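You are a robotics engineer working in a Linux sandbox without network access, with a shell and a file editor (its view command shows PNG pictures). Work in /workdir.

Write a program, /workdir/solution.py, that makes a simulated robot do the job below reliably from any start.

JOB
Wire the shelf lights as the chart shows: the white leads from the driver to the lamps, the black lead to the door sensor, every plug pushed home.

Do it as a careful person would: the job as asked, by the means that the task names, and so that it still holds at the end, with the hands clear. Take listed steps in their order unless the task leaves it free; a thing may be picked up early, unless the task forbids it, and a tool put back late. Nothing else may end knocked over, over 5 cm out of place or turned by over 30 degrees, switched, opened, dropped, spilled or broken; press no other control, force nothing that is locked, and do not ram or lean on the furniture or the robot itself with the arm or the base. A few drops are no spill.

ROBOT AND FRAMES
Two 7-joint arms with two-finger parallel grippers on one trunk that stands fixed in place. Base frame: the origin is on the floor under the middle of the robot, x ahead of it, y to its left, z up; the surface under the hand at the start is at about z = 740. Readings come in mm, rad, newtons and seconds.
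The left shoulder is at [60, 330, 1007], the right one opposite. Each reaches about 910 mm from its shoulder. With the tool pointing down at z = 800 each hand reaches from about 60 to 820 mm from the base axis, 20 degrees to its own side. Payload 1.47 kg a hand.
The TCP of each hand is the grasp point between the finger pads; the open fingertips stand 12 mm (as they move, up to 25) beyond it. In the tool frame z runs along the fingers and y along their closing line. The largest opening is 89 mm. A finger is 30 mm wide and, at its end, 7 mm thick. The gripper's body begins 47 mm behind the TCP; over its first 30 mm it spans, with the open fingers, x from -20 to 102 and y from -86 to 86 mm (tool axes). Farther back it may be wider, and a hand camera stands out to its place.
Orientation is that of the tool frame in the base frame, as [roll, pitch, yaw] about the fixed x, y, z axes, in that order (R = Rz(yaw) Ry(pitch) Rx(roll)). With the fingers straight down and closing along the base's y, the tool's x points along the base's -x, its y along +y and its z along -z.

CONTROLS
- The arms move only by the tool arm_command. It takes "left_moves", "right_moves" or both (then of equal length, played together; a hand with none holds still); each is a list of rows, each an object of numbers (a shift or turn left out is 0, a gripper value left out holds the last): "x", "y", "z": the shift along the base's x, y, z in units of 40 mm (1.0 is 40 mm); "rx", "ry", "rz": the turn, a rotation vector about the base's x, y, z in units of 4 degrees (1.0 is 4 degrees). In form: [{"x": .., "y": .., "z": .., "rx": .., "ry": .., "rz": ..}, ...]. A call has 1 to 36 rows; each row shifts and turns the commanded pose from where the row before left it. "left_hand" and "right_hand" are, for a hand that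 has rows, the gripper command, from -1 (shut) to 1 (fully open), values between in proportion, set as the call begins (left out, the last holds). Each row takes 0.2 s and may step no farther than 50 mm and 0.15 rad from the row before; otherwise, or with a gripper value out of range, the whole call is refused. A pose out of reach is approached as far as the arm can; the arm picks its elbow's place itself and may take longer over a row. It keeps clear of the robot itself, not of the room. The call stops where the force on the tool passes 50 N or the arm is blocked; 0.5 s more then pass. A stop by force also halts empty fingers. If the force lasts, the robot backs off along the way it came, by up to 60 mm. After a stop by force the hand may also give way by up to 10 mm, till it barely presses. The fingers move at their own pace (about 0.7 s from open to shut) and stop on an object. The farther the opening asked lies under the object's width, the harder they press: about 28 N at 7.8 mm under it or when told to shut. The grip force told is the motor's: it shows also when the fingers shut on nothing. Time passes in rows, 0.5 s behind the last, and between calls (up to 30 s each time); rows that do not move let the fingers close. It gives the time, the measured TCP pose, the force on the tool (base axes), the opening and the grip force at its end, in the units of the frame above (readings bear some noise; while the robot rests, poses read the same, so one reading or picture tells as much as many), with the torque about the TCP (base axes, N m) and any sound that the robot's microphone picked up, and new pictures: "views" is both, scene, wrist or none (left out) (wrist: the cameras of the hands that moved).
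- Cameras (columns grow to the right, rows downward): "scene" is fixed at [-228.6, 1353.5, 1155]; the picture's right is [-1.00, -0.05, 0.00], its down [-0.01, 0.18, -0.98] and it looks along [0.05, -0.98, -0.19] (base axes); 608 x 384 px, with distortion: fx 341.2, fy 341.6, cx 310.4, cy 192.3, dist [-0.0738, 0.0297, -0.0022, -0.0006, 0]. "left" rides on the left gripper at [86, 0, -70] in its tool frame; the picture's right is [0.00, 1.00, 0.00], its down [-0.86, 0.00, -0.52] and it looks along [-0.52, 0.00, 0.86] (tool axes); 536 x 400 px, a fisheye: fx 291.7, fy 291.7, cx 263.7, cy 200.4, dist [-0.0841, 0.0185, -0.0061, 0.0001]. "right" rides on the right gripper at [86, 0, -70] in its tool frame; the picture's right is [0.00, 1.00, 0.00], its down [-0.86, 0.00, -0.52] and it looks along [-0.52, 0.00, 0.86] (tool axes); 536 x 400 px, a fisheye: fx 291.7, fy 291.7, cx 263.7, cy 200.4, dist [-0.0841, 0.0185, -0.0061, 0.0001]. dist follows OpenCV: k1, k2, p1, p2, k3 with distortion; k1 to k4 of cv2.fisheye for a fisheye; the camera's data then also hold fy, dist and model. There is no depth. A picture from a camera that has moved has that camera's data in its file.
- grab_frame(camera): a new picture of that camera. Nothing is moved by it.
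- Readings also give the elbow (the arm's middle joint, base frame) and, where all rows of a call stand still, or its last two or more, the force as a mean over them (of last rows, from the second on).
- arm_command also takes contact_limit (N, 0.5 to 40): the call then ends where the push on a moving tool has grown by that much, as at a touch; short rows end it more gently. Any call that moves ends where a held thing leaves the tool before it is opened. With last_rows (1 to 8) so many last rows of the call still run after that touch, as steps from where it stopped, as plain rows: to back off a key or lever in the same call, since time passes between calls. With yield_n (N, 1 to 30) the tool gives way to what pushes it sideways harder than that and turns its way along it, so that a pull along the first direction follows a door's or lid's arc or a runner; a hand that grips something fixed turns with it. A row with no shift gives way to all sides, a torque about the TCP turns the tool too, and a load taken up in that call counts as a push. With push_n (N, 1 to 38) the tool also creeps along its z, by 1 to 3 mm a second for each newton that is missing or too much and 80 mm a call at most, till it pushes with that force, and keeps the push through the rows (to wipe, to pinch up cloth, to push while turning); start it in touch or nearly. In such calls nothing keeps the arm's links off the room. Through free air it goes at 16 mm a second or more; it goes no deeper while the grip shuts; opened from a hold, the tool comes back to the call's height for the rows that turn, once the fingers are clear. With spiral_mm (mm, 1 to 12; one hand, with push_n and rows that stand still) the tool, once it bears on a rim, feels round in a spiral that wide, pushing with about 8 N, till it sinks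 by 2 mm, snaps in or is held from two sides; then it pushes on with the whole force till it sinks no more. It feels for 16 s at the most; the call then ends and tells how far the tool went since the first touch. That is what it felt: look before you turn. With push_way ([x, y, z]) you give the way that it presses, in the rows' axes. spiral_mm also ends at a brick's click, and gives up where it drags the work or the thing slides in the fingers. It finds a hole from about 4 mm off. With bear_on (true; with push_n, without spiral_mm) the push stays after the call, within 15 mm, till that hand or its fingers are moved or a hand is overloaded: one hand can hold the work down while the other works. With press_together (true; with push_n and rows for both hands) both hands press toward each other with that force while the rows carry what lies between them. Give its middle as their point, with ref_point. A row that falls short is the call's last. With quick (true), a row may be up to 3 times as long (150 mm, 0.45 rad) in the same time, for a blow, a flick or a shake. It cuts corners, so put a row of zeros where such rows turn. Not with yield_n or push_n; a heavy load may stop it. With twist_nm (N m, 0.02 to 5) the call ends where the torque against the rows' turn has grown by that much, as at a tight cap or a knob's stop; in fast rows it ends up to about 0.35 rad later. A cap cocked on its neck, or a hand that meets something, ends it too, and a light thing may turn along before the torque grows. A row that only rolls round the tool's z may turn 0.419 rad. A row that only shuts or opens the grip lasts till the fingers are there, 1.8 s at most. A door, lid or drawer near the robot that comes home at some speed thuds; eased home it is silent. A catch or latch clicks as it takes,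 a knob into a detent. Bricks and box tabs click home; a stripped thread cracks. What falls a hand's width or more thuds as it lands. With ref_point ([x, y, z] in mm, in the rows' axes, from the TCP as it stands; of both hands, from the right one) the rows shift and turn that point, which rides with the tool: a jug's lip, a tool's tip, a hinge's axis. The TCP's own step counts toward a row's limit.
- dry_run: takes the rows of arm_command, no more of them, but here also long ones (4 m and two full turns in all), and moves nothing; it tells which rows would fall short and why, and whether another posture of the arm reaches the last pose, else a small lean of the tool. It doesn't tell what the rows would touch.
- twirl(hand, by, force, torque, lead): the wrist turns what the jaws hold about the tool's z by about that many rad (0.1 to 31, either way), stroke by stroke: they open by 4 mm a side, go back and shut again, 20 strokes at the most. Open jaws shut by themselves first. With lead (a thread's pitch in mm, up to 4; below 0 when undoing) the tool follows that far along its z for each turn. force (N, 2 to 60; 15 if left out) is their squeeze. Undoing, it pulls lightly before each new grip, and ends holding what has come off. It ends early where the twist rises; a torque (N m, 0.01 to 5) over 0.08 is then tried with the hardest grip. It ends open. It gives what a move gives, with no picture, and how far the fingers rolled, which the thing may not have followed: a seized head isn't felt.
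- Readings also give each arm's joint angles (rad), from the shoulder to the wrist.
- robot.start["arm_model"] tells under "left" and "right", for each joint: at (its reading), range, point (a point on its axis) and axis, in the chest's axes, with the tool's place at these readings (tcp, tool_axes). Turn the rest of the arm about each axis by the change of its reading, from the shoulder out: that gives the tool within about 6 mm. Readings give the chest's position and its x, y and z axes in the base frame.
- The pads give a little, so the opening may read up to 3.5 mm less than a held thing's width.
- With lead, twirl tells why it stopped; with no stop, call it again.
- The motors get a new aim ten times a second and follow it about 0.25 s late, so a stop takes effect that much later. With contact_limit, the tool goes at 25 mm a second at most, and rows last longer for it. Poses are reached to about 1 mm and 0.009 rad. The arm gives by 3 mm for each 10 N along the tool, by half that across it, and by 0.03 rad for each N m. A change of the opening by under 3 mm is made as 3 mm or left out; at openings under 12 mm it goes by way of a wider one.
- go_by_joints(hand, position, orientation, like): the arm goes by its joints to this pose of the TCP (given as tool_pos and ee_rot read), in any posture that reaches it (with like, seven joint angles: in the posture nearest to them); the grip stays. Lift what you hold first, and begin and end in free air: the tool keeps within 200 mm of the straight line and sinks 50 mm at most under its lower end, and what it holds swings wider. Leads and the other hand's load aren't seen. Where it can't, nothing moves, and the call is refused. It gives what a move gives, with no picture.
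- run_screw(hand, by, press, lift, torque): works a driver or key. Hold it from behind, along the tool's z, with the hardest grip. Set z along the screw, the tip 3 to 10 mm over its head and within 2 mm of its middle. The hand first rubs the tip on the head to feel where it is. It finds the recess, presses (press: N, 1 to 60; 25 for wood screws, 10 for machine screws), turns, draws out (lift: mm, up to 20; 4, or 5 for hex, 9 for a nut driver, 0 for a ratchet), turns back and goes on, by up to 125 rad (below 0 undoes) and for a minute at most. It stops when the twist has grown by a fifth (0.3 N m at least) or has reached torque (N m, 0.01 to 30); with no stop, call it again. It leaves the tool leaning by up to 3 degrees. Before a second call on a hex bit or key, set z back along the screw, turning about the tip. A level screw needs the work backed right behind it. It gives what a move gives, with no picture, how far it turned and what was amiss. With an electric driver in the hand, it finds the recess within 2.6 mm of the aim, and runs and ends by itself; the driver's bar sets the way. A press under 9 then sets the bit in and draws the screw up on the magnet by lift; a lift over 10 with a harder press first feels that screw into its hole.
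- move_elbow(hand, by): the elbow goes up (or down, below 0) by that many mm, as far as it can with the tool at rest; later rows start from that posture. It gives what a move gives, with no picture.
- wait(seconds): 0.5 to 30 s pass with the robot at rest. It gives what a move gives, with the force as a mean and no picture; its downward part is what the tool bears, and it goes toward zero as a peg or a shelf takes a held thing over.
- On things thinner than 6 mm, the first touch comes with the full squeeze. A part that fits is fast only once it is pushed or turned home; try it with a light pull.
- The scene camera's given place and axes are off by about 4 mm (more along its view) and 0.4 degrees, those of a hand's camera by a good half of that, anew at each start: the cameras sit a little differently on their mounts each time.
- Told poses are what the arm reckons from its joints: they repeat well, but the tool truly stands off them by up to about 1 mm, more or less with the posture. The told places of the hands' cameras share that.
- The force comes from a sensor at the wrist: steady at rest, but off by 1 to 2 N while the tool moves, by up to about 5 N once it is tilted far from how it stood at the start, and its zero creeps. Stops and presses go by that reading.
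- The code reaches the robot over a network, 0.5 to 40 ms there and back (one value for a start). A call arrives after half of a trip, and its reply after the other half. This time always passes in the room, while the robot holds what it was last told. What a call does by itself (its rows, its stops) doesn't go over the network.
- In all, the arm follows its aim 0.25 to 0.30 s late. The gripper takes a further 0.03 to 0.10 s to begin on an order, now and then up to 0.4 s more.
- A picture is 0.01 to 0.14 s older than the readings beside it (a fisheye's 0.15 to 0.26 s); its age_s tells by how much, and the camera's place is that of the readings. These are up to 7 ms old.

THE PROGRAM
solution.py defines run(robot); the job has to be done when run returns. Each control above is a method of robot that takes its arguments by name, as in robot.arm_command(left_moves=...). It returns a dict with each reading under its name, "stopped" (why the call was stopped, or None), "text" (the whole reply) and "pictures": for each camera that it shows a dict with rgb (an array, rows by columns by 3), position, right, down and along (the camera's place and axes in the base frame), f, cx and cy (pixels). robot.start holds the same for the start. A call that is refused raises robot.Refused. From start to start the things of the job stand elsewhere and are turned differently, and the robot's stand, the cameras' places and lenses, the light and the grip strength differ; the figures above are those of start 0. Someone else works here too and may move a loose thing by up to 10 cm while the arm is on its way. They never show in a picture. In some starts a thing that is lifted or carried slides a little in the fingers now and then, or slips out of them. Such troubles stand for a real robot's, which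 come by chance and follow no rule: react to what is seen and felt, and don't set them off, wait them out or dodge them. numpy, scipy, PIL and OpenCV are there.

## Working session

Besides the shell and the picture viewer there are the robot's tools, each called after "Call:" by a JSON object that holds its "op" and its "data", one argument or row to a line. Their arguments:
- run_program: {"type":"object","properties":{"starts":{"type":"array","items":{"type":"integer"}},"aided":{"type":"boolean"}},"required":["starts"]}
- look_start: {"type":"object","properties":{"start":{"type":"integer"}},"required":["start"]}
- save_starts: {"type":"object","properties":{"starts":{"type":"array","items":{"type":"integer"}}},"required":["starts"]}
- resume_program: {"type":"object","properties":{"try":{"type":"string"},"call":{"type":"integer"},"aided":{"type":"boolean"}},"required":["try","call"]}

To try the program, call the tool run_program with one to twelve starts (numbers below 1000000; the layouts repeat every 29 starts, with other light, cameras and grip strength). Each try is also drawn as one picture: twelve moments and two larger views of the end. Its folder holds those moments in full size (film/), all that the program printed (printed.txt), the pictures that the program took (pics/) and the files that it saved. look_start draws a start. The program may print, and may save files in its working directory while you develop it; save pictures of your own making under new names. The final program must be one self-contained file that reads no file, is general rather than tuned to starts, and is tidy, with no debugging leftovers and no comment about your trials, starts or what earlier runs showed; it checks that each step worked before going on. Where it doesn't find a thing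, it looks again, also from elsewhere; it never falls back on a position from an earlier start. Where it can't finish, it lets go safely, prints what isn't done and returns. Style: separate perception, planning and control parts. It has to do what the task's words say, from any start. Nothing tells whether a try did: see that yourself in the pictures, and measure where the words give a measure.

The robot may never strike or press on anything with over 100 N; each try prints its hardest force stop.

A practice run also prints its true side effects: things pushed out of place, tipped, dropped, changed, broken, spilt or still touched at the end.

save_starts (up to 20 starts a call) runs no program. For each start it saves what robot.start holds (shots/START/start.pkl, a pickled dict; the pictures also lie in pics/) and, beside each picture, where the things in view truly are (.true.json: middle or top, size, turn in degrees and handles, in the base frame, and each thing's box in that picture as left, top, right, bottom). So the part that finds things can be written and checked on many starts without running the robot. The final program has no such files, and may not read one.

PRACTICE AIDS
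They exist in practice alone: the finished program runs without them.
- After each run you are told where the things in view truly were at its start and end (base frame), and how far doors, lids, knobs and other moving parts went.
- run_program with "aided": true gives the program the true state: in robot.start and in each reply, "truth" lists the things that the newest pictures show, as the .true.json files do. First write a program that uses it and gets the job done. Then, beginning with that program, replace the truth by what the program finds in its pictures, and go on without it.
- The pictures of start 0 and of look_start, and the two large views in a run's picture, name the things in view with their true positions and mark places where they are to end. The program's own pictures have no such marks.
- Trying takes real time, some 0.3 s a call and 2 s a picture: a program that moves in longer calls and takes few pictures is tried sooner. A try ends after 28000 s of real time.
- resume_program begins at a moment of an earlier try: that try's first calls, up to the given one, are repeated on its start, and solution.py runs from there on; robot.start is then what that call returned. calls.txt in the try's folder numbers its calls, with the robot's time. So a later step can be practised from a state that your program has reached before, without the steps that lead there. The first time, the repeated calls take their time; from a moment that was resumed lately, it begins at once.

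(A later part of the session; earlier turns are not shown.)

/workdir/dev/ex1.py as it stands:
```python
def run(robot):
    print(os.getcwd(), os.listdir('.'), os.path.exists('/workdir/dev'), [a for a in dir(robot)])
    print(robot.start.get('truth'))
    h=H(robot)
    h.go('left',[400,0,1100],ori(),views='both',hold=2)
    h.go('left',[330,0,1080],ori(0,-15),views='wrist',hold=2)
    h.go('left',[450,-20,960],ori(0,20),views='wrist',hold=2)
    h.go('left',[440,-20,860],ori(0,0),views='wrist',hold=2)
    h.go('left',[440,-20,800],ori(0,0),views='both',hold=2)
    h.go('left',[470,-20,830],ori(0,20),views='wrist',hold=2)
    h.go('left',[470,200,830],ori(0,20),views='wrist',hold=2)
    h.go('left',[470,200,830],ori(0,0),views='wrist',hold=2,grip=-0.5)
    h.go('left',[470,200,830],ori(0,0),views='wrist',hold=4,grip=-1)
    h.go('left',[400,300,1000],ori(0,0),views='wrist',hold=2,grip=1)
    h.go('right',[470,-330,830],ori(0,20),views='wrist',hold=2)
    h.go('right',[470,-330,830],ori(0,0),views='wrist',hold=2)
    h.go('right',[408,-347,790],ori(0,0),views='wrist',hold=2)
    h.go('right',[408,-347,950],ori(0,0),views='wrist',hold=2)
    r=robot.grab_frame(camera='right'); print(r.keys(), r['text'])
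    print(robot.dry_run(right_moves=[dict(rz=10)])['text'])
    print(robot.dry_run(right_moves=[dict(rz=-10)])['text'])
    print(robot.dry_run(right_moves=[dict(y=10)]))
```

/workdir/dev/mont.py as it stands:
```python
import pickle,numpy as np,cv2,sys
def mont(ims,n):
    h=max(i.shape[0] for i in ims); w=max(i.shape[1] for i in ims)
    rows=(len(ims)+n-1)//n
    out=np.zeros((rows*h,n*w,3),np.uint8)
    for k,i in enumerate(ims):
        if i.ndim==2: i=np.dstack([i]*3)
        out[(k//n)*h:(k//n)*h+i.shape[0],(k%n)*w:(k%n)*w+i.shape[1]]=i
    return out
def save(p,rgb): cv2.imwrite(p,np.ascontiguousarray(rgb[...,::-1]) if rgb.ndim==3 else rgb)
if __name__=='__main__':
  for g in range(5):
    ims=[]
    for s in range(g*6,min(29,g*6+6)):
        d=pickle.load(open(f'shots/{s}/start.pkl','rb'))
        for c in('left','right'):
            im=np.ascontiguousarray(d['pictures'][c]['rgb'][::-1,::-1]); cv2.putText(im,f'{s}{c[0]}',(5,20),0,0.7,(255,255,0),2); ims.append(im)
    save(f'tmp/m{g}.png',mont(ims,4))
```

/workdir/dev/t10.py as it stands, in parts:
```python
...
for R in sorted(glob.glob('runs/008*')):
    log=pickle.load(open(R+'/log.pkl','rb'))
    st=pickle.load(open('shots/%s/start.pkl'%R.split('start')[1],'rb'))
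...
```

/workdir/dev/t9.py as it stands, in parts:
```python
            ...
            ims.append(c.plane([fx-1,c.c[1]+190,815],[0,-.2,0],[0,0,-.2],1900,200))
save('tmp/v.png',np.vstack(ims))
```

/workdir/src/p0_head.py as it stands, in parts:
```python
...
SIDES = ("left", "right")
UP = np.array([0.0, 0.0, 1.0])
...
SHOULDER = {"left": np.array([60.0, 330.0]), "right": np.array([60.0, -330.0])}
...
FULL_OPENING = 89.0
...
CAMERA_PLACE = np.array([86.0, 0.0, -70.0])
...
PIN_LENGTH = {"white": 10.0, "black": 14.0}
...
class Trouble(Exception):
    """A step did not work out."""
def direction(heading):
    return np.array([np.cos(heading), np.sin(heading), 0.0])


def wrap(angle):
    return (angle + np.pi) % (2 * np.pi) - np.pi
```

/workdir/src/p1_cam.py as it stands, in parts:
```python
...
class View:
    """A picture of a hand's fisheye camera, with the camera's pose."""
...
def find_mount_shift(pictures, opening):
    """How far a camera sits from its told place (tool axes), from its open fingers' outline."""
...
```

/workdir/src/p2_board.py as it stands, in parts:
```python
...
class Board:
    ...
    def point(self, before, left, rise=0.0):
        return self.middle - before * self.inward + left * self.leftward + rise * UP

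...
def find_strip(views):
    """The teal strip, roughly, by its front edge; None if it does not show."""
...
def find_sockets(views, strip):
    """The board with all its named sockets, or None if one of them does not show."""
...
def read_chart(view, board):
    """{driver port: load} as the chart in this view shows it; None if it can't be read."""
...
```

```bash
cd /workdir; cat > src/p6_arms.py <<'EOF'
# =============================================================================
# Control: the arms
# =============================================================================

def hand_axes(heading=0.0, pitch=0.0, camera_ahead=True):
    """Tool axes with the fingers down, closing across the heading, leant forward by pitch."""
    upright = np.diag([1.0, -1.0, -1.0] if camera_ahead else [-1.0, 1.0, -1.0])
    return Rotation.from_euler("yz", [-pitch, heading]).as_matrix() @ upright


def camera_pose(place, axes):
    """The tool pose that brings the hand's camera to this place."""
    return place - axes @ CAMERA_PLACE, axes


def row(shift=(0, 0, 0), turn=(0, 0, 0)):
    values = [*(np.asarray(shift) / 40), *(np.degrees(turn) / 4)]
    return dict(zip(("x", "y", "z", "rx", "ry", "rz"), map(float, values)))


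class Arms:
    """Moves in mm and rad, and the latest readings."""

    def __init__(self, robot):
        self.robot = robot
        self.state = robot.start
        self.mount_shift = {side: np.zeros(3) for side in SIDES}

    def position(self, side):
        return np.array(self.state[side + "_tool_pos"], float)

    def axes(self, side):
        return Rotation.from_euler("xyz", self.state[side + "_ee_rot"]).as_matrix()

    def opening(self, side):
        return self.state[side + "_grip_width"]

    def force(self, side):
        return np.array(self.state.get(side + "_mean force", self.state[side + "_wrist_force"]))

    def view(self, side):
        return View(self.state["pictures"][side], self.mount_shift[side])

    def command(self, rows, openings=None, look=False, **options):
        """Plays rows per hand, in as many calls as it takes; says whether they ran to the end."""
        length = max(map(len, rows.values()))
        for side, opening in (openings or {}).items():
            options[side + "_hand"] = 2 * opening / FULL_OPENING - 1
        for first in range(0, length, 36):
            for side, own in rows.items():
                options[side + "_moves"] = (own + [row()] * (length - len(own)))[first:first + 36]
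            if look and first + 36 >= length:
                options["views"] = "wrist"
            self.state = self.robot.arm_command(**options)
            if self.state["stopped"]:
                return False
        return True

    def rows_through(self, side, poses, stride):
        rows = []
        position, axes = self.position(side), self.axes(side)
        for next_position, next_axes in poses:
            shift = next_position - position
            turn = Rotation.from_matrix(next_axes @ axes.T).as_rotvec()
            count = int(max(np.linalg.norm(shift) / stride, np.linalg.norm(turn) / 0.14)) + 1
            rows += [row(shift / count, turn / count)] * count
            position, axes = next_position, next_axes
        return rows

    def move(self, routes, openings=None, look=False, stride=45):
        """Takes each hand through its poses (position, axes)."""
        rows = {side: self.rows_through(side, poses, stride) + [row()] * (2 if look else 1)
                for side, poses in routes.items()}
        if not self.command(rows, openings, look):
            raise Trouble(f"a move was stopped: {self.state['stopped']}")
        for side, poses in routes.items():
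            if np.linalg.norm(self.position(side) - poses[-1][0]) > 8:
                raise Trouble(f"the {side} hand fell short")

    def shift(self, side, by, **options):
        self.move({side: [(self.position(side) + by, self.axes(side))]}, **options)

    def feel(self, side, by, limit):
        """Creeps on till the hand meets something; says whether it did."""
        count = int(np.linalg.norm(by) / 2) + 1
        return not self.command({side: [row(by / count)] * count}, contact_limit=limit)

    def set_opening(self, side, opening):
        self.command({side: [row()] * 4}, {side: opening})

    def turn_cameras_ahead(self):
        """Rolls both hands by half a turn, the way their last joints allow."""
        rows = {}
        for side, sense in (("left", -1), ("right", 1)):
            way = sense * np.sign(self.state[side + "_joint angles"][6])
            rows[side] = [row(turn=way * np.pi / 8 * UP)] * 8
        self.command(rows)


EOF
cat > dev/logwrap.py <<'EOF'


# ---- development only: log every reply
import pickle as _pickle, time as _time, traceback as _tb
class _Logged:
    def __init__(s, robot):
        s._r = robot; s.start = robot.start; s.Refused = robot.Refused; s.log = [('start', robot.start)]; s.tag = ''
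    def __getattr__(s, name):
        f = getattr(s._r, name)
        def g(**k):
            r = f(**k)
            import sys
            fr = sys._getframe(1); names = []
            while fr and len(names) < 5:
                if fr.f_code.co_name not in ('command', 'g', '_run', 'run', '<module>'): names.append(fr.f_code.co_name)
                if fr.f_code.co_name == 'run': break
                fr = fr.f_back
            hands = '+'.join(h for h in ('left', 'right') if h + '_moves' in k)
            s.log.append((f"{hands} {'<'.join(names[:3])}", r))
            return r
        return g
_run = run
def run(robot):
    lg = _Logged(robot)
    globals()['LOG'] = lg
    try:
        _run(lg)
    except Exception:
        print(_tb.format_exc())
    finally:
        _pickle.dump(lg.log, open('log.pkl', 'wb'))
EOF
cat > dev/aid1.py <<'EOF'
def true_leads(state):
    leads = []
    for t in state['truth']:
        if t['name'].endswith('lead'): leads.append((t['name'].split()[0], []))
        elif t['name'].endswith('plug') and leads:
            leads[-1][1].append((np.array(t['centre']), np.radians(t['yaw'] + 90)))
    return leads

def park(side):
    return np.array([300, 500 if side == 'left' else -500, 1020.]), hand_axes()

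def overhead(arms, board):
    ax = hand_axes(board.heading, np.radians(15))
    arms.move({s: [(arms.position(s) * [1, 1, 0] + [0, 0, max(arms.position(s)[2], 900)], arms.axes(s)), camera_pose(board.point(110, l, 340), ax)] for s, l in (('left', 190), ('right', -190))}, {'left': 89, 'right': 89}, look=True)

def run(robot):
    arms = Arms(robot)
    strip = find_strip([arms.view(s) for s in SIDES])
    pics = {s: [] for s in SIDES}
    def look(before, lefts, rise, pitch):
        ax = hand_axes(strip.heading, np.radians(pitch), False)
        arms.move({s: [camera_pose(strip.point(before, l, rise), ax)] for s, l in zip(SIDES, lefts)}, look=True)
        for s in SIDES: pics[s].append(arms.state['pictures'][s])
    look(40, (140, -140), 340, 25)
    look(130, (250, -20), 155, 28)
    look(130, (30, -250), 155, 28)
    for s in SIDES: arms.mount_shift[s] = find_mount_shift(pics[s], arms.opening(s))
    board = find_sockets([View(p, arms.mount_shift[s]) for s in SIDES for p in pics[s][1:]], strip)
    print(board.middle.round(1), round(board.heading, 4), [read_chart(View(pics[s][0], arms.mount_shift[s]), board) for s in SIDES])
    ax = hand_axes(0, 0, False)
    arms.move({'left': [(board.point(180, 200, 260), ax)], 'right': [(board.point(180, -200, 260), ax)]})
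    arms.turn_cameras_ahead()
    overhead(arms, board)
    pairs = [('A', '2'), ('B', '3'), ('1', 'C'), ('SW', 'SENSOR')]
    for k, pair in enumerate(pairs):
        for e, name in enumerate(pair):
            leads = [l for l in true_leads(arms.state)]
            colour = 'black' if k == 3 else 'white'
            loose = lambda p: p[0][2] < 770
            if e == 0:
                c = [p for col, ps in leads if col == colour and len(ps) == 2 and all(map(loose, ps)) for p in ps]
                lead = max([ps for col, ps in leads if col == colour and len(ps) == 2 and all(map(loose, ps))], key=lambda ps: ps[0][0][1] + ps[1][0][1])
                plug = max(lead, key=lambda p: p[0][1])
            else:
                plug = [p for col, ps in leads if col == colour and len(ps) == 2 and sum(map(loose, ps)) == 1 for p in ps if loose(p)][0]
            socket = board.sockets[name]
            centre, heading = plug
            heading = wrap(heading)
            front = centre + direction(heading) * (14 if colour == 'white' else 12)
            grip = front - 19 * direction(heading)
            side = min(SIDES, key=lambda s: max(np.linalg.norm(p[:2] - SHOULDER[s]) for p in (grip, socket)))
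            other = SIDES[side == 'left']
            ax = hand_axes(heading)
            at = lambda p, z: np.array([p[0], p[1], z])
            arms.move({side: [(at(grip, 900), ax), (at(grip, 815), ax)], other: [park(other)]}, {side: 30}, look=True)
            arms.move({side: [(at(grip, 781), ax)]})
            arms.feel(side, -25 * UP, 3)
            ztouch = arms.position(side)[2]
            arms.shift(side, 1.0 * UP)
            arms.set_opening(side, 0)
            zg = arms.position(side)[2]
            w = arms.opening(side)
            drop = zg - (ztouch - 25 + 6.5)
            arms.move({side: [(at(grip, 828), ax)]}, look=True, stride=20)
            ax = hand_axes(board.heading)
            pin = PIN_LENGTH[colour]
            pre = socket - board.inward * (19 + pin + 8) + drop * UP
            back = pre - board.inward * 15
            arms.move({side: [(at(back, 828), ax), (pre, ax)]}, look=True, stride=25)
            p0 = arms.position(side)
            touched = arms.feel(side, board.inward * (8 + pin + 6), 3)
            p1 = arms.position(side)
            t0 = arms.state['clock']
            arms.command({side: [row()] * 3}, push_n=22, spiral_mm=5, push_way=list(board.inward))
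            p2 = arms.position(side); st = arms.state
            arms.command({side: [row()] * 3})
            f0 = arms.force(side)
            arms.command({side: [row(-board.inward * 1.0)] * 2 + [row()] * 3})
            f1 = arms.force(side); p3 = arms.position(side)
            arms.command({side: [row(board.inward * 1.0)] * 2 + [row()] * 2})
            arms.set_opening(side, 26)
            arms.move({side: [(arms.position(side) + 70 * UP, ax)]}, look=True)
            tp = min([p for _, ps in true_leads(arms.state) for p in ps], key=lambda p: np.linalg.norm(p[0] - socket))
            print(name, side, 'hd', round(np.degrees(heading)), 'zt', ztouch, 'w', w, 'touch', (p1 - pre).round(1), 'end', (p2 - pre).round(1), round(st['clock'] - t0, 1), st.get('heard'), (st['stopped'] or '')[30:60], 'pull', (f1 - f0).round(1), (p3 - p2).round(1), 'true', tp[0], round(np.degrees(tp[1])), 'sock', socket.round(1))
            overhead(arms, board)
EOF
cat src/p0_head.py src/p1_cam.py src/p2_board.py src/p6_arms.py dev/aid1.py dev/logwrap.py > solution.py; python -c "import solution"
```

```text
(no output)
```

Call:
{"op": "run_program", "data": {
  "starts": [0,3,4,8],
  "aided": true
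}}

```text
start 0: the program ran to its end; ended at 6 s after 3 calls; force stops 0; side effects: none; picture: runs/009_start0/film.png
truly, at the start (base frame, mm): white lead middle [286.0, -217.0, 743.0]; white lead plug middle [407.0, -161.0, 746.0], turned -90.0 degrees; white lead plug middle [407.0, -281.0, 746.0], turned -92.0 degrees; white lead middle [261.0, 168.0, 743.0]; white lead plug middle [348.0, 271.0, 746.0], turned -66.0 degrees; white lead plug middle [396.0, 161.0, 746.0], turned -66.0 degrees; white lead middle [306.0, -31.0, 743.0]; white lead plug middle [436.0, 5.0, 746.0], turned -101.0 degrees; white lead plug middle [413.0, -113.0, 746.0], turned -101.0 degrees; black lead middle [270.0, -352.0, 743.0]; black lead plug middle [408.0, -347.0, 746.0], turned -114.0 degrees; black lead plug middle [357.0, -456.0, 746.0], turned -115.0 degrees; wiring chart middle [744.0, -21.0, 873.0], turned -90.0 degrees
truly, at the end (base frame, mm): white lead middle [286.0, -217.0, 743.0]; white lead plug middle [407.0, -161.0, 746.0], turned -90.0 degrees; white lead plug middle [407.0, -281.0, 746.0], turned -92.0 degrees; white lead middle [261.0, 168.0, 743.0]; white lead plug middle [348.0, 271.0, 746.0], turned -66.0 degrees; white lead plug middle [396.0, 161.0, 746.0], turned -66.0 degrees; white lead middle [306.0, -31.0, 743.0]; white lead plug middle [436.0, 5.0, 746.0], turned -101.0 degrees; white lead plug middle [413.0, -113.0, 746.0], turned -101.0 degrees; black lead middle [270.0, -352.0, 743.0]; black lead plug middle [408.0, -347.0, 746.0], turned -114.0 degrees; black lead plug middle [357.0, -456.0, 746.0], turned -115.0 degrees; wiring chart middle [744.0, -21.0, 873.0], turned -90.0 degrees
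Traceback (most recent call last):
  File "solution.py", line 519, in run
    _run(lg)
    ~~~~^^^^
  File "solution.py", line 436, in run
    print(board.middle.round(1), round(board.heading, 4), [read_chart(View(pics[s][0], arms.mount_shift[s]), board) for s in SIDES])
          ^^^^^^^^^^^^
AttributeError: 'NoneType' object has no attribute 'middle'

start 3: the program ran to its end; ended at 180 s after 80 calls; force stops 0; side effects: none; picture: runs/009_start3/film.png
truly, at the start (base frame, mm): white lead middle [326.0, -20.0, 743.0]; white lead plug middle [442.0, 49.0, 746.0], turned -86.0 degrees; white lead plug middle [451.0, -71.0, 746.0], turned -86.0 degrees; white lead middle [280.0, 331.0, 743.0]; white lead plug middle [396.0, 399.0, 746.0], turned -86.0 degrees; white lead plug middle [404.0, 279.0, 746.0], turned -86.0 degrees; white lead middle [294.0, 109.0, 743.0]; white lead plug middle [377.0, 215.0, 746.0], turned -64.0 degrees; white lead plug middle [429.0, 107.0, 746.0], turned -64.0 degrees; black lead middle [272.0, -234.0, 743.0]; black lead plug middle [405.0, -203.0, 746.0], turned -103.0 degrees; black lead plug middle [379.0, -320.0, 746.0], turned -103.0 degrees; wiring chart middle [717.0, -8.0, 873.0], turned -88.0 degrees
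truly, at the end (base frame, mm): white lead middle [326.0, -20.0, 743.0]; white lead plug middle [441.0, 55.0, 746.0], turned -80.0 degrees; white lead plug middle [451.0, -71.0, 746.0], turned -86.0 degrees; white lead middle [398.0, 196.0, 769.0]; white lead plug middle [485.0, 359.0, 783.0], turned -87.0 degrees; white lead plug middle [484.0, 75.0, 783.0], turned -90.0 degrees; white lead middle [372.0, 173.0, 754.0]; white lead plug middle [486.0, 240.0, 783.0], turned -90.0 degrees; white lead plug middle [480.0, 105.0, 747.0], turned -138.0 degrees; black lead middle [272.0, -234.0, 743.0]; black lead plug middle [405.0, -203.0, 746.0], turned -103.0 degrees; black lead plug middle [379.0, -320.0, 746.0], turned -103.0 degrees; wiring chart middle [717.0, -8.0, 873.0], turned -88.0 degrees
[497.1  49.7 740. ] 0.0029 [None, None]
A left hd 4 zt 764.7 w 12.9 touch [12.2  1.2 -1.2] end [22.4  1.1  0. ] 4.5 snap it sank and bears again, or is pull [ 3.5  0.2 -1.3] [-0.1  0.  -0.1] true [486. 360. 784.] 0 sock [496.2 358.7 783.5]
2 left hd 10 zt 764.6 w 12.9 touch [12.4  0.6 -1.2] end [22.1  0.   0. ] 4.3 snap it sank and bears again, or is pull [ 3.7 -0.3 -1. ] [-0.1  0.  -0.1] true [486.  75. 784.] 0 sock [497.   74.8 783.5]
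B left hd 26 zt 764.8 w 12.9 touch [12.4  0.1 -0.9] end [22.3  0.3  0.3] 3.8 snap it sank and bears again, or is pull [ 3.4  0.2 -1.2] [-0.1  0.   0. ] true [486. 240. 784.] 0 sock [496.5 240.4 783.5]
3 left hd 8 zt 768.9 w 12.9 touch [10.1  0.5 -0.3] end [20.1  2.2  3.9] 12.5 None it sank and bears again, or is pull [ 3.7 -0.5 -1.5] [-0.1  0.   0. ] true [482.  26. 782.] -2 sock [497.2  25.2 783.5]
Traceback (most recent call last):
  File "solution.py", line 519, in run
    _run(lg)
    ~~~~^^^^
  File "solution.py", line 489, in run
    arms.move({side: [(arms.position(side) + 70 * UP, ax)]}, look=True)
    ~~~~~~~~~^^^^^^^^^^^^^^^^^^^^^^^^^^^^^^^^^^^^^^^^^^^^^^^^^^^^^^^^^^
  File "solution.py", line 386, in move
    raise Trouble(f"the {side} hand fell short")
<run_path>.Trouble: the left hand fell short

start 4: the program ran to its end; ended at 257 s after 126 calls; force stops 0; side effects: none; picture: runs/009_start4/film.png
truly, at the start (base frame, mm): white lead middle [329.0, -137.0, 743.0]; white lead plug middle [446.0, -70.0, 746.0], turned -86.0 degrees; white lead plug middle [453.0, -189.0, 746.0], turned -86.0 degrees; white lead middle [319.0, 274.0, 743.0]; white lead plug middle [428.0, 353.0, 746.0], turned -81.0 degrees; white lead plug middle [448.0, 235.0, 746.0], turned -81.0 degrees; white lead middle [281.0, 52.0, 743.0]; white lead plug middle [415.0, 54.0, 746.0], turned -116.0 degrees; white lead plug middle [363.0, -54.0, 746.0], turned -116.0 degrees; black lead middle [278.0, -317.0, 743.0]; black lead plug middle [390.0, -237.0, 746.0], turned -80.0 degrees; black lead plug middle [409.0, -356.0, 746.0], turned -80.0 degrees; wiring chart middle [714.0, 41.0, 873.0], turned -89.0 degrees
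truly, at the end (base frame, mm): white lead middle [382.0, -103.0, 760.0]; white lead plug middle [481.0, 25.0, 782.0], turned -90.0 degrees; white lead plug middle [486.0, -240.0, 784.0], turned -90.0 degrees; white lead middle [387.0, 118.0, 762.0]; white lead plug middle [485.0, 260.0, 782.0], turned -90.0 degrees; white lead plug middle [486.0, -25.0, 783.0], turned -90.0 degrees; white lead middle [373.0, 65.0, 760.0]; white lead plug middle [485.0, 140.0, 783.0], turned -90.0 degrees; white lead plug middle [482.0, -1.0, 751.0], turned -98.0 degrees; black lead middle [378.0, -241.0, 761.0]; black lead plug middle [488.0, -125.0, 783.0], turned -90.0 degrees; black lead plug middle [488.0, -360.0, 783.0], turned -90.0 degrees; wiring chart middle [714.0, 41.0, 873.0], turned -89.0 degrees
[497.5 -50.  740. ] 0.0054 [None, None]
A left hd 9 zt 765.0 w 12.9 touch [11.7  0.8 -0.3] end [22.4  1.6  0.9] 4.8 snap it sank and bears again, or is pull [ 3.5 -0.6 -1.2] [ 0.   0.  -0.1] true [485. 260. 784.] 0 sock [495.8 259.4 783.5]
2 left hd 15 zt 764.8 w 12.9 touch [11.3  0.2 -1.3] end [21.  -0.2 -0.6] 4.1 snap it sank and bears again, or is pull [ 3.  -1.  -0.7] [-0.1  0.   0. ] true [486. -25. 783.] 0 sock [497.4 -24.8 783.5]
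B left hd -26 zt 764.9 w 12.9 touch [11.7 -0.2 -0.3] end [21.9 -0.4  0.2] 3.4 snap it sank and bears again, or is pull [ 4.8 -0.7 -1.8] [ 0.   0.1 -0.1] true [485. 140. 784.] 0 sock [496.5 140.9 783.5]
3 right hd -34 zt 768.6 w 12.9 touch [10.5  0.1 -0.5] end [22.  -0.5  4.1] 5.8 snap  it sank and bears again, or i pull [ 3.   0.2 -0.7] [-0.1  0.  -0.1] true [486. -75. 784.] 0 sock [497.6 -74.6 783.5]
1 left hd 4 zt 764.9 w 12.9 touch [11.3  1.  -0.7] end [19.   1.8  2.3] 10.5 None it sank and bears again, or is pull [ 2.8 -0.8 -0.7] [-0.1  0.   0. ] true [481.  25. 782.] 0 sock [497.1  24.6 783.5]
C right hd -22 zt 764.7 w 12.9 touch [ 9.7 -0.2 -1. ] end [20.2  0.   0.1] 3.7 snap  it sank and bears again, or i pull [ 3.5 -0.  -1. ] [-0.1  0.   0. ] true [ 486. -240.  784.] 0 sock [ 498.5 -240.3  783.5]
SW right hd 10 zt 764.9 w 12.9 touch [13.1 -0.6 -0.5] end [26.6 -0.7  0.3] 3.3 snap  it sank and bears again, or i pull [ 4.6  0.6 -1.7] [-0.1  0.  -0.1] true [ 488. -125.  783.] 0 sock [ 497.9 -124.3  783.5]
SENSOR right hd -33 zt 764.8 w 12.9 touch [11.  -0.7 -0.9] end [23.8 -0.8 -0.2] 3.1 snap  it sank and bears again, or i pull [ 5.1  0.1 -2.1] [ 0.   0.  -0.1] true [ 488. -360.  783.] 0 sock [ 499.2 -359.4  783.5]

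start 8: the program ran to its end; ended at 257 s after 126 calls; force stops 2, the hardest at 50 N; side effects: none; picture: runs/009_start8/film.png
truly, at the start (base frame, mm): white lead middle [281.0, -103.0, 743.0]; white lead plug middle [401.0, -41.0, 746.0], turned -88.0 degrees; white lead plug middle [403.0, -160.0, 746.0], turned -89.0 degrees; white lead middle [368.0, 170.0, 743.0]; white lead plug middle [495.0, 216.0, 746.0], turned -97.0 degrees; white lead plug middle [481.0, 96.0, 746.0], turned -97.0 degrees; white lead middle [335.0, -54.0, 743.0]; white lead plug middle [433.0, 37.0, 746.0], turned -74.0 degrees; white lead plug middle [468.0, -77.0, 746.0], turned -74.0 degrees; black lead middle [327.0, -297.0, 743.0]; black lead plug middle [450.0, -239.0, 746.0], turned -91.0 degrees; black lead plug middle [449.0, -359.0, 746.0], turned -91.0 degrees; wiring chart middle [785.0, -63.0, 873.0], turned -92.0 degrees
truly, at the end (base frame, mm): white lead middle [432.0, -157.0, 761.0]; white lead plug middle [536.0, -25.0, 783.0], turned -90.0 degrees; white lead plug middle [536.0, -289.0, 782.0], turned -91.0 degrees; white lead middle [439.0, 68.0, 766.0]; white lead plug middle [535.0, 210.0, 784.0], turned -90.0 degrees; white lead plug middle [535.0, -75.0, 784.0], turned -90.0 degrees; white lead middle [396.0, 11.0, 751.0]; white lead plug middle [536.0, 90.0, 783.0], turned -89.0 degrees; white lead plug middle [481.0, -106.0, 747.0], turned -109.0 degrees; black lead middle [428.0, -289.0, 760.0]; black lead plug middle [538.0, -175.0, 783.0], turned -90.0 degrees; black lead plug middle [538.0, -410.0, 783.0], turned -90.0 degrees
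[ 546.  -100.5  740. ] 0.0034 [None, None]
A left hd -7 zt 764.7 w 12.8 touch [12.8  0.3  0.1] end [24.3 -0.3  1. ] 4.9 snap it sank and bears again, or is pull [ 3.6 -0.5 -0.5] [ 0.   0.  -0.1] true [535. 210. 784.] 0 sock [545.  208.4 783.5]
2 right hd -5 zt 765.2 w 12.8 touch [12.3 -0.5 -0.5] end [23.3 -0.3  0.5] 4.8 snap  it sank and bears again, or i pull [ 3.4  0.5 -0.7] [ 0.   0.  -0.1] true [536. -75. 783.] 0 sock [545.9 -75.6 783.5]
B left hd 16 zt 765.2 w 12.8 touch [13.7 -0.5 -1. ] end [23.6 -1.4 -0.2] 3.4 snap it sank and bears again, or is pull [ 5.1 -0.6 -1.7] [-0.1  0.  -0.1] true [536.  90. 783.] 1 sock [545.4  90.9 783.5]
3 right hd 7 zt 769.5 w 18.4 touch [23.6 -0.5 -0.6] end [26.6 -0.6 -2. ] 6.0 None  the force on the tool passed  pull [ 0.3  0.2 -0.5] [-2.   0.2  0. ] true [535. -75. 784.] 0 sock [ 546.1 -125.   783.5]
1 right hd -13 zt 765.1 w 12.8 touch [13.   0.1 -0.6] end [23.2  0.4  0.5] 3.4 snap  it sank and bears again, or i pull [ 4.8  1.1 -1.3] [-0.1 -0.1 -0.1] true [536. -25. 784.] 0 sock [545.8 -26.1 783.5]
C right hd -23 zt 765.3 w 12.8 touch [12.1 -0.2 -0.6] end [21.8 -0.3  0.3] 4.2 snap  it sank and bears again, or i pull [ 3.8  0.2 -1.4] [-0.1  0.  -0.1] true [ 536. -290.  783.] 0 sock [ 546.7 -290.7  783.5]
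SW right hd -1 zt 769.2 w 12.8 touch [11.5 -0.8 -0.7] end [27.7 -1.   4. ] 5.9 snap  it sank and bears again, or i pull [ 3.3  0.2 -0.8] [ 0.  -0.1 -0.1] true [ 538. -175.  783.] 0 sock [ 546.3 -174.4  783.5]
SENSOR right hd -20 zt 765.3 w 12.8 touch [11.9 -1.  -0.9] end [25.7 -2.1  0.3] 3.2 snap  it sank and bears again, or i pull [ 5.3  0.  -2.2] [-0.1  0.   0. ] true [ 538. -410.  783.] 0 sock [ 547.1 -409.3  783.5]
```

```bash
cd /workdir; cat > dev/brief.py <<'EOF'
import sys,pickle,numpy as np
log=pickle.load(open(sys.argv[1]+'/log.pkl','rb'))
a,b=(int(sys.argv[2]),int(sys.argv[3])) if len(sys.argv)>3 else (0,9999)
for i,(tag,r) in enumerate(log):
    if not a<=i<=b or 'clock' not in r: continue
    for h in ('left','right'):
        if h not in tag.split(' ')[0]: continue
        ex={k[:12]:v for k,v in r.items() if k=='heard' or 'first touch' in k or 'short' in k}
        print(i,h[0],tag.split(' ',1)[1],'|',r['clock'],r[h+'_tool_pos'],np.round(np.degrees(r[h+'_ee_rot']),1),'F',np.round(r.get(h+'_mean force',r[h+'_wrist_force']),1),'w',r[h+'_grip_width'],(r['stopped'] or '')[15:75],ex or '', r[h+'_joint angles'] if len(sys.argv)>4 else '', 'PIC' if h in r['pictures'] else '')
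EOF
cat > dev/showlog.py <<'EOF'
import sys,pickle,numpy as np,cv2
sys.path.insert(0,'/workdir/dev')
from mont import *
log=pickle.load(open(sys.argv[1]+'/log.pkl','rb'))
sel=sys.argv[4:]
ims=[];sc=float(sys.argv[2])
for i,(tag,r) in enumerate(log):
    if sel and not any((a==str(i)) if a.isdigit() else (a in tag) for a in sel): continue
    for c in ('right','left'):
        if c not in r['pictures']: continue
        p=r['pictures'][c]
        im=cv2.resize(np.ascontiguousarray(p['rgb'][::-1,::-1]),None,fx=sc,fy=sc,interpolation=cv2.INTER_CUBIC if sc>=1 else cv2.INTER_AREA); cv2.putText(im,f'{i} {c[0]} {tag.split(" ",1)[-1]}',(5,20),0,0.5,(255,255,0),1); ims.append(im)
save('tmp/v.png',mont(ims,int(sys.argv[3])))
EOF
python dev/brief.py runs/009_start4 50 96; python dev/brief.py runs/009_start3 64 90 j;  python dev/showlog.py runs/009_start4 0.75 4 overhead
```

```text
50 l move | 100.3 [481.4, 140.4, 873.5] [179.9   0.2   0.5] F [-0.6  0.3  0.4] w 25.7    PIC
51 l move<overhead | 102.7 [321.7, 139.2, 989.0] [179.8 -15.4   0.2] F [-0.  1.  0.] w 88.8    PIC
51 r move<overhead | 102.7 [323.2, -240.5, 989.8] [179.9 -14.9   0.3] F [-0.   0.5  0.2] w 88.8    PIC
52 l move | 105.5 [300.0, 500.0, 1020.7] [-1.796e+02  1.000e-01  1.000e-01] F [-0.4  0.8 -0.1] w 88.8    PIC
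52 r move | 105.5 [359.7, -52.0, 815.4] [-1.799e+02 -1.000e-01 -3.400e+01] F [-0.3  0.1  0.2] w 29.7    PIC
53 r move | 106.6 [359.9, -52.7, 781.3] [-1.799e+02 -1.000e-01 -3.400e+01] F [-0.1  0.   0.4] w 29.7    
54 r feel | 108.9 [359.9, -52.5, 768.6] [180.   -0.2 -34. ] F [-0.2 -0.4  1.5] w 29.7 9 (right hand): the force on the tool changed by as much as    
55 r move<shift | 109.9 [359.9, -52.8, 769.5] [-1.799e+02 -1.000e-01 -3.400e+01] F [0.  0.1 0. ] w 29.7    
56 r set_opening | 111.7 [359.9, -52.8, 769.5] [-1.799e+02 -1.000e-01 -3.400e+01] F [0.  0.1 0.1] w 12.9    
57 r move | 113.3 [360.5, -51.7, 828.2] [-180.     0.2  -34. ] F [-0.4  0.1  0.3] w 12.9    PIC
58 r move | 115.7 [460.1, -74.5, 802.5] [ 1.798e+02 -1.000e-01  2.000e-01] F [ 0.2  0.2 -0. ] w 12.9    PIC
59 r feel | 118.0 [471.1, -74.7, 802.4] [ 1.798e+02 -1.000e-01  2.000e-01] F [-0.8  0.2  0. ] w 12.9 9 (right hand): the force on the tool changed by as much as    
60 r  | 123.8 [482.6, -75.3, 807.0] [178.7   3.7   0.3] F [-9.  -0.4  1.5] w 12.9 3 (right hand): it sank and bears again, or is held from two {'the right to': [11.0, -0.5, 5.2], 'heard': 'snap'}  
61 r  | 125.0 [482.6, -75.3, 807.0] [178.7   3.7   0.3] F [-0.8  0.5 -0.2] w 12.9    
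62 r  | 126.6 [482.5, -75.3, 806.9] [178.7   3.6   0.3] F [ 2.2  0.7 -0.9] w 12.9    
63 r  | 128.0 [482.6, -75.3, 807.0] [178.7   3.7   0.3] F [0.2 0.2 0.2] w 12.9    
64 r set_opening | 129.6 [482.6, -75.3, 807.0] [178.7   3.7   0.3] F [-0.2  0.4  0.2] w 25.7    
65 r move | 131.0 [482.6, -75.2, 877.1] [-179.9    0.     0.4] F [-0.5  0.2  0.4] w 25.7    PIC
66 l move<overhead | 134.0 [321.2, 138.2, 990.0] [179.8 -15.    0.5] F [0.5 0.2 0.1] w 88.8    PIC
66 r move<overhead | 134.0 [324.1, -240.2, 989.6] [ 1.799e+02 -1.510e+01  1.000e-01] F [-0.   0.2  0. ] w 88.8    PIC
67 l move | 136.6 [441.7, -70.2, 815.2] [-1.798e+02  1.000e-01  4.000e+00] F [ 0.  -0.1 -0.8] w 29.7    PIC
67 r move | 136.6 [300.1, -500.4, 1019.8] [-179.8    0.     0.3] F [-0.1  0.2  0.2] w 88.8    PIC
68 l move | 137.6 [441.0, -69.7, 780.2] [-1.798e+02  1.000e-01  4.000e+00] F [ 0.   0.1 -0.5] w 29.7    
69 l feel | 140.2 [440.8, -70.4, 764.9] [-179.8    0.     4. ] F [0.  0.5 0.5] w 29.7 10 (left hand): the force on the tool changed by as much as    
70 l move<shift | 141.2 [440.6, -70.5, 765.9] [-1.798e+02  1.000e-01  4.000e+00] F [-0.2  0.  -0.3] w 29.7    
71 l set_opening | 142.8 [440.7, -70.5, 765.8] [-1.798e+02  1.000e-01  4.000e+00] F [-0.2  0.1 -0.3] w 12.9    
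72 l move | 144.6 [440.8, -70.4, 828.4] [179.7  -0.3   3.9] F [-0.4  0.4 -0.4] w 12.9  {'heard': 'pop'}  PIC
73 l move | 146.8 [460.9, 24.9, 802.2] [1.799e+02 2.000e-01 1.000e-01] F [-0.3  0.1 -0.7] w 12.9    PIC
74 l feel | 149.1 [471.4, 25.4, 802.2] [1.8e+02 2.0e-01 1.0e-01] F [-0.6  0.3 -0.3] w 12.9 9 (left hand): the force on the tool changed by as much as w   
75 l  | 159.6 [479.1, 26.2, 805.2] [-179.5    6.6   -2.4] F [-9.4  0.   0.5] w 12.9 3 (left hand): it sank and bears again, or is held from two  {'the left too': [5.9, 1.0, 2.8]}  
76 l  | 160.8 [479.1, 26.2, 805.2] [-179.5    6.6   -2.4] F [-0.9 -0.2 -0.7] w 12.9    
77 l  | 162.4 [479.0, 26.2, 805.2] [-179.6    6.5   -2.4] F [ 1.9 -1.  -1.4] w 12.9    
78 l  | 163.8 [479.0, 26.2, 805.2] [-179.5    6.5   -2.4] F [-0.2 -0.1 -0.3] w 12.9    
79 l set_opening | 165.4 [479.6, 26.2, 804.9] [-179.5    6.5   -2.4] F [-0.5 -0.1 -0.4] w 25.7    
80 l move | 166.8 [479.7, 26.4, 874.7] [-179.9    0.2    0.2] F [-0.3  0.4 -0.2] w 25.7    PIC
81 l move<overhead | 169.2 [321.8, 138.8, 989.5] [179.9 -15.    0.2] F [0.2 1.1 0.1] w 88.8    PIC
81 r move<overhead | 169.2 [323.1, -240.4, 990.6] [179.9 -15.2   0.4] F [0.  0.8 0.4] w 88.8    PIC
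82 l move | 172.0 [300.1, 500.0, 1020.9] [1.798e+02 0.000e+00 1.000e-01] F [-0.   0.8 -0.3] w 88.8    PIC
82 r move | 172.0 [449.8, -185.8, 814.4] [-1.799e+02  1.000e-01 -2.190e+01] F [-0.1  0.1  0.3] w 30.0    PIC
83 r move | 173.0 [449.6, -186.4, 780.8] [-1.799e+02  1.000e-01 -2.190e+01] F [-0.1  0.1  0.1] w 30.0    
84 r feel | 175.8 [449.3, -186.5, 764.7] [-1.799e+02  1.000e-01 -2.190e+01] F [-0.4  0.2  0.6] w 30.0 11 (right hand): the force on the tool changed by as much as   
85 r move<shift | 176.8 [449.5, -186.6, 765.8] [-1.799e+02  1.000e-01 -2.190e+01] F [-0.2  0.3  0.1] w 30.0    
86 r set_opening | 178.6 [449.5, -186.6, 765.8] [-1.799e+02  1.000e-01 -2.220e+01] F [-0.3  0.3  0.3] w 12.9    
87 r move | 180.4 [449.3, -185.8, 828.4] [-1.799e+02  1.000e-01 -2.220e+01] F [-0.4  0.   0.1] w 12.9    PIC
88 r move | 182.4 [461.7, -240.6, 802.7] [179.9   0.    0.5] F [ 0.   0.2 -0.1] w 12.9    PIC
89 r feel | 184.4 [471.2, -240.7, 802.1] [180.    0.    0.5] F [-0.6  0.4 -0.6] w 12.9 8 (right hand): the force on the tool changed by as much as    
90 r  | 188.1 [481.7, -240.5, 803.2] [179.4   3.3   0.3] F [-9.4  0.   2. ] w 12.9 3 (right hand): it sank and bears again, or is held from two {'the right to': [7.9, 0.3, 0.9], 'heard': 'snap'}  
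91 r  | 189.3 [481.7, -240.5, 803.2] [179.4   3.3   0.4] F [-1.2  0.3  0. ] w 12.9    
92 r  | 190.9 [481.6, -240.5, 803.2] [179.4   3.2   0.4] F [ 2.4  0.3 -1. ] w 12.9    
93 r  | 192.3 [481.7, -240.5, 803.2] [179.4   3.3   0.4] F [0.2 0.2 0.3] w 12.9    
94 r set_opening | 193.9 [482.6, -240.4, 803.1] [179.4   3.3   0.4] F [-0.3  0.2  0.2] w 25.7    
95 r move | 195.3 [482.1, -240.4, 873.2] [-179.9    0.     0.4] F [-0.4  0.2  0.5] w 25.7    PIC
96 l move<overhead | 198.3 [321.5, 138.2, 989.6] [-1.798e+02 -1.500e+01  1.000e-01] F [ 0.2  0.1 -0.2] w 88.8    PIC
96 r move<overhead | 198.3 [324.0, -240.7, 988.8] [-180.   -15.1    0.4] F [0.  0.3 0.3] w 88.4    PIC
64 l set_opening | 139.0 [480.3, 27.3, 806.8] [177.1   9.4  -1.5] F [-0.1 -0.3 -0.2] w 25.5   [0.309, 0.464, 0.293, 1.918, 0.0, 0.89, 0.559] 
65 l move | 140.4 [480.3, 27.0, 876.6] [-1.8e+02  1.0e-01  2.0e-01] F [-0.3 -0.1  0.4] w 25.5   [0.368, 0.271, 0.272, 1.983, -0.091, 0.901, 0.691] PIC
66 l move<overhead | 143.4 [321.4, 239.3, 990.1] [ 1.80e+02 -1.53e+01  1.00e-01] F [-0.1 -0.2  0.1] w 88.4   [0.302, -0.958, 0.091, 2.773, -0.024, 1.075, 0.374] PIC
66 r move<overhead | 143.4 [321.9, -140.9, 990.4] [ 1.797e+02 -1.500e+01  1.000e-01] F [0.4 0.4 0.5] w 88.7   [0.162, -0.792, 0.482, 2.63, 0.23, 1.028, 0.454] PIC
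67 l move | 146.2 [437.2, 48.8, 815.2] [-179.9    0.     3.9] F [-0.1 -0.2 -0.2] w 30.3   [0.332, 0.246, 0.312, 2.227, -0.119, 0.684, 0.796] PIC
67 r move | 146.2 [300.9, -500.4, 1019.7] [-179.9    0.2    0.2] F [ 0.  -0.8  0.2] w 88.7   [-0.127, -0.688, -0.372, 2.44, -0.236, 1.367, -0.372] PIC
68 l move | 147.2 [439.8, 47.4, 786.7] [179.8  -0.3   4.5] F [0.4 0.7 9.5] w 30.3   [0.347, 0.316, 0.291, 2.232, -0.159, 0.604, 0.833] 
69 l feel | 149.2 [437.7, 47.6, 773.9] [179.9   0.3   4.3] F [ 0.1 -0.9  2. ] w 30.3 7 (left hand): the force on the tool changed by as much as w  [0.351, 0.347, 0.284, 2.234, -0.166, 0.581, 0.834] 
70 l move<shift | 150.2 [437.3, 48.6, 774.8] [179.9   0.3   4.4] F [-0.3 -0.2  1.3] w 30.3   [0.349, 0.344, 0.286, 2.236, -0.164, 0.585, 0.833] 
71 l set_opening | 152.0 [438.4, 48.0, 776.9] [1.799e+02 1.000e-01 4.400e+00] F [-0.4 -0.   4.7] w 2.7   [0.351, 0.339, 0.286, 2.236, -0.166, 0.586, 0.834] 
72 l move | 153.6 [435.4, 48.6, 825.7] [1.799e+02 1.000e-01 3.900e+00] F [-0.1  0.2 -0.3] w 2.7   [0.328, 0.22, 0.318, 2.225, -0.101, 0.71, 0.784] PIC
73 l move | 155.8 [460.1, 124.9, 805.0] [1.799e+02 1.000e-01 3.000e-01] F [-0.8  0.5  0. ] w 2.7   [0.215, 0.208, 0.257, 2.313, -0.086, 0.63, 0.541] PIC
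74 l feel | 159.0 [483.5, 124.4, 804.8] [1.798e+02 1.000e-01 3.000e-01] F [-0.5 -0.1  0.2] w 2.7   [0.208, 0.265, 0.243, 2.232, -0.099, 0.654, 0.527] 
75 l  | 172.2 [485.1, 127.2, 816.1] [-179.4    1.2    0.5] F [-8.2  0.7  0.3] w 2.7  {'the left too': [0.2, 2.9, 11.1]} [0.209, 0.253, 0.241, 2.201, -0.091, 0.719, 0.52] 
76 l  | 173.3 [485.1, 127.2, 816.1] [-179.4    1.2    0.5] F [-11.3   7.2  -4.6] w 2.7   [0.209, 0.253, 0.241, 2.201, -0.091, 0.719, 0.52] 
77 l  | 174.9 [484.6, 124.9, 817.7] [-179.8    0.7    0.4] F [-7.7  4.1 -3.6] w 2.7   [0.209, 0.246, 0.243, 2.208, -0.087, 0.709, 0.52] 
78 l  | 176.3 [484.6, 124.9, 817.7] [-179.8    0.8    0.4] F [-11.8   5.1  -1.6] w 2.7   [0.209, 0.248, 0.243, 2.204, -0.087, 0.712, 0.518] 
79 l set_opening | 178.3 [484.5, 125.0, 817.8] [-179.8    0.8    0.4] F [-1.6  0.6  0.4] w 25.8   [0.209, 0.246, 0.244, 2.206, -0.086, 0.712, 0.518] 
80 l move | 179.7 [490.6, 120.8, 893.2] [179.5  -0.8  -0.2] F [-0.5 -0.3  0. ] w 25.8   [0.199, 0.11, 0.258, 2.142, -0.035, 0.878, 0.473] PIC
```

View /workdir/tmp/v.png

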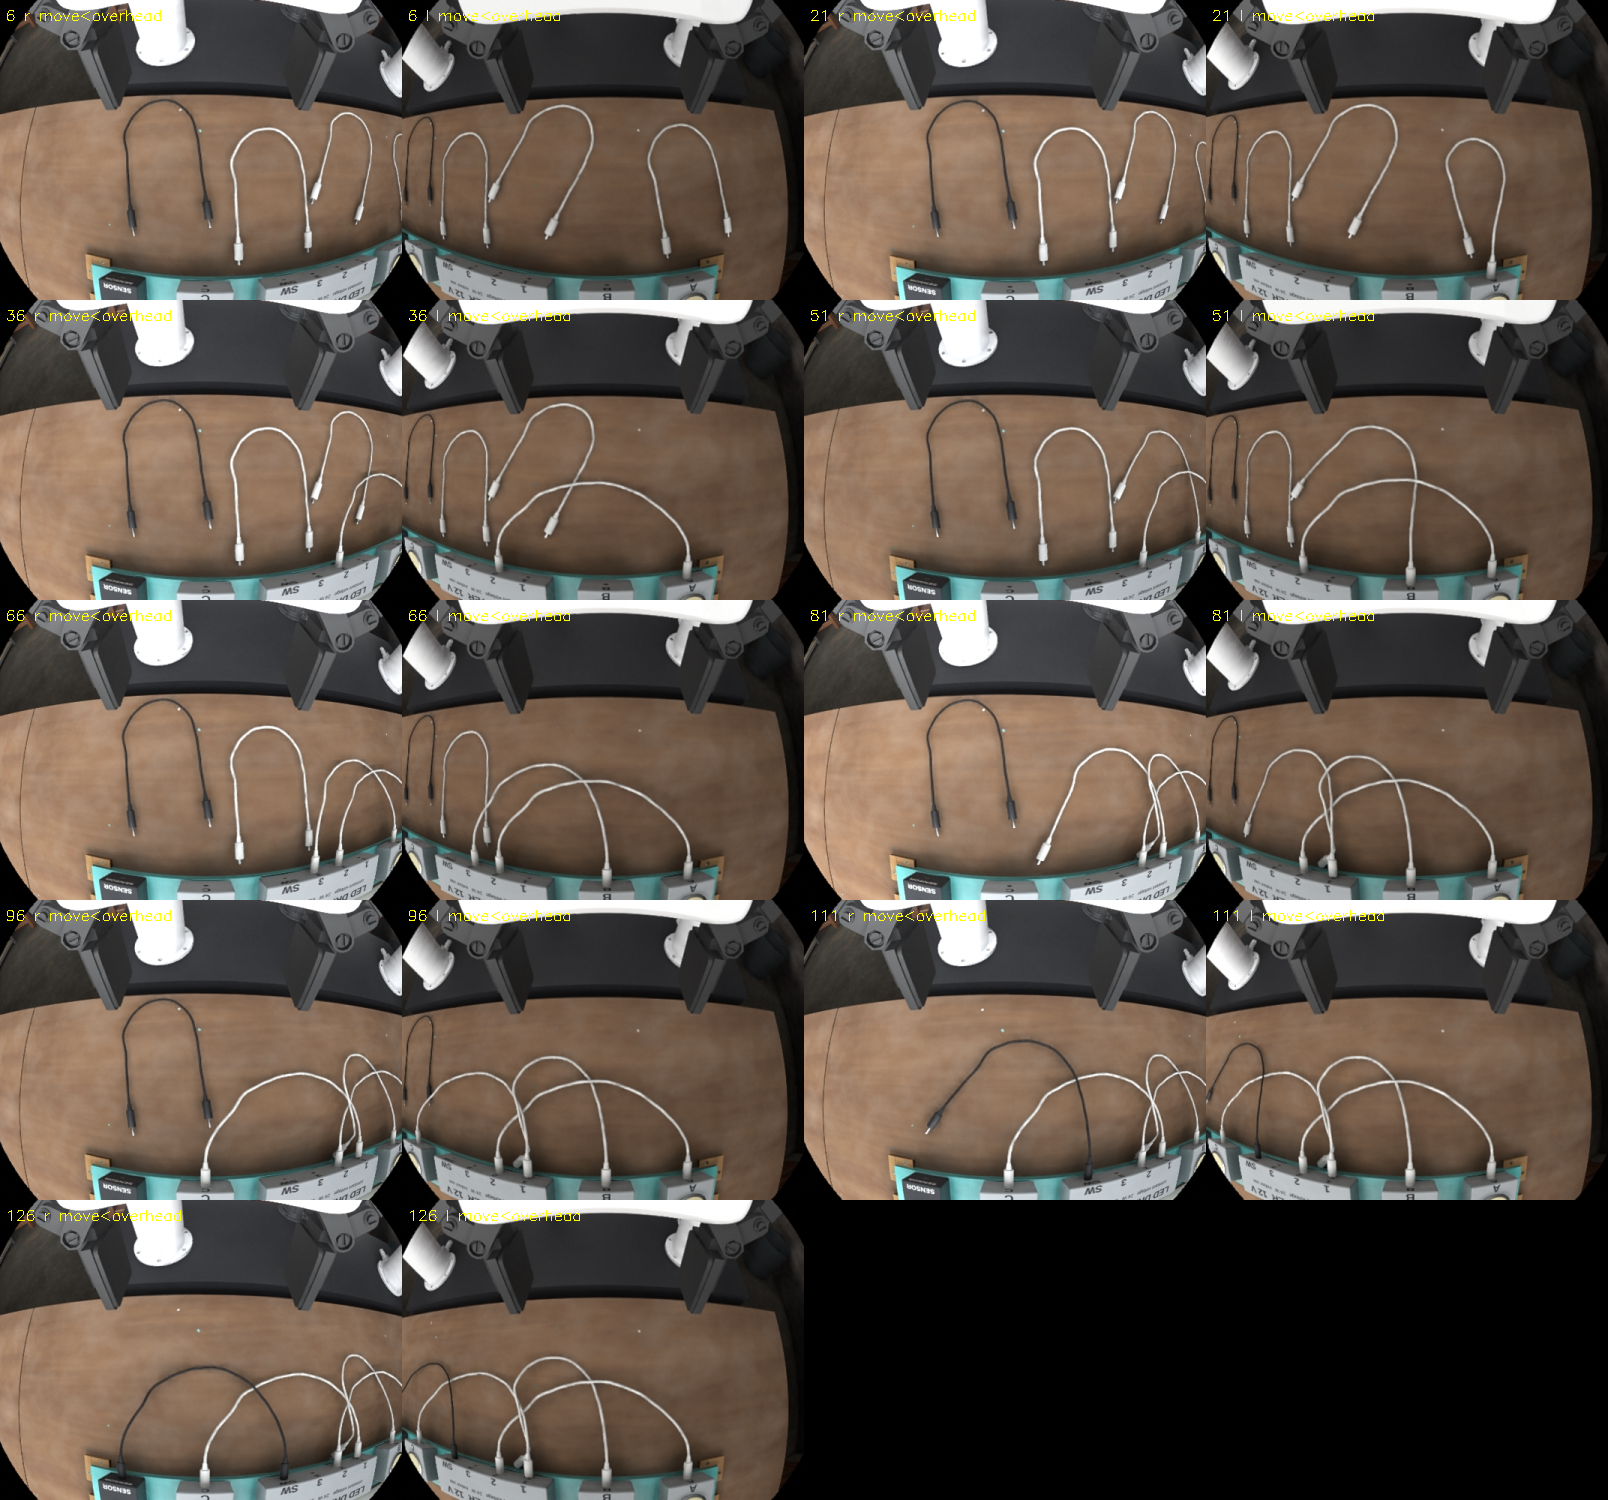

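```bash
cd /workdir; sed -n 1,16p runs/009_start4/calls.txt | cut -c1-160; python dev/brief.py runs/009_start4 12 20;  python dev/showlog.py runs/009_start4 1 3 7 12 13 52 57 58 67 72 73
```

```text
1 2.1 s arm_command
2 4.3 s arm_command
3 6.5 s arm_command
4 11.3 s arm_command
5 13.5 s arm_command
6 15.1 s arm_command
7 17.8 s arm_command
8 18.8 s arm_command
9 21.4 s arm_command
10 22.4 s arm_command
11 24.2 s arm_command
12 26.0 s arm_command
13 28.2 s arm_command
14 30.5 s arm_command
15 35.3 s arm_command
16 36.5 s arm_command
12 l move | 26.0 [423.6, 351.8, 828.5] [-179.9   -0.2    8.7] F [-0.3  0.  -0.2] w 12.9    PIC
13 l move | 28.2 [458.6, 258.6, 802.1] [179.6   0.    0.7] F [ 0.4  0.  -0.2] w 12.9    PIC
14 l feel | 30.5 [470.5, 260.0, 802.4] [179.7   0.    0.9] F [-0.4  2.2 -0.3] w 12.9 9 (left hand): the force on the tool changed by as much as w   
15 l  | 35.3 [481.2, 260.8, 803.6] [179.5   3.9  -0.3] F [-9.3  1.7  1.4] w 12.9 3 (left hand): it sank and bears again, or is held from two  {'the left too': [8.6, 0.5, 1.2], 'heard': 'snap'}  
16 l  | 36.5 [481.2, 260.8, 803.6] [179.5   3.9  -0.3] F [-1.2  0.2 -0.3] w 12.9    
17 l  | 38.1 [481.2, 260.8, 803.5] [179.5   3.8  -0.3] F [ 2.3 -0.4 -1.5] w 12.9    
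18 l  | 39.5 [481.2, 260.8, 803.6] [179.5   3.9  -0.3] F [ 0.1 -0.2 -0.1] w 12.9    
19 l set_opening | 41.1 [481.2, 260.8, 803.6] [179.5   3.9  -0.3] F [-0.2 -0.1 -0.2] w 26.4    
20 l move | 42.5 [481.7, 260.6, 873.6] [-1.8e+02  1.0e-01  4.0e-01] F [-0.3 -0.   0.3] w 26.4    PIC
```

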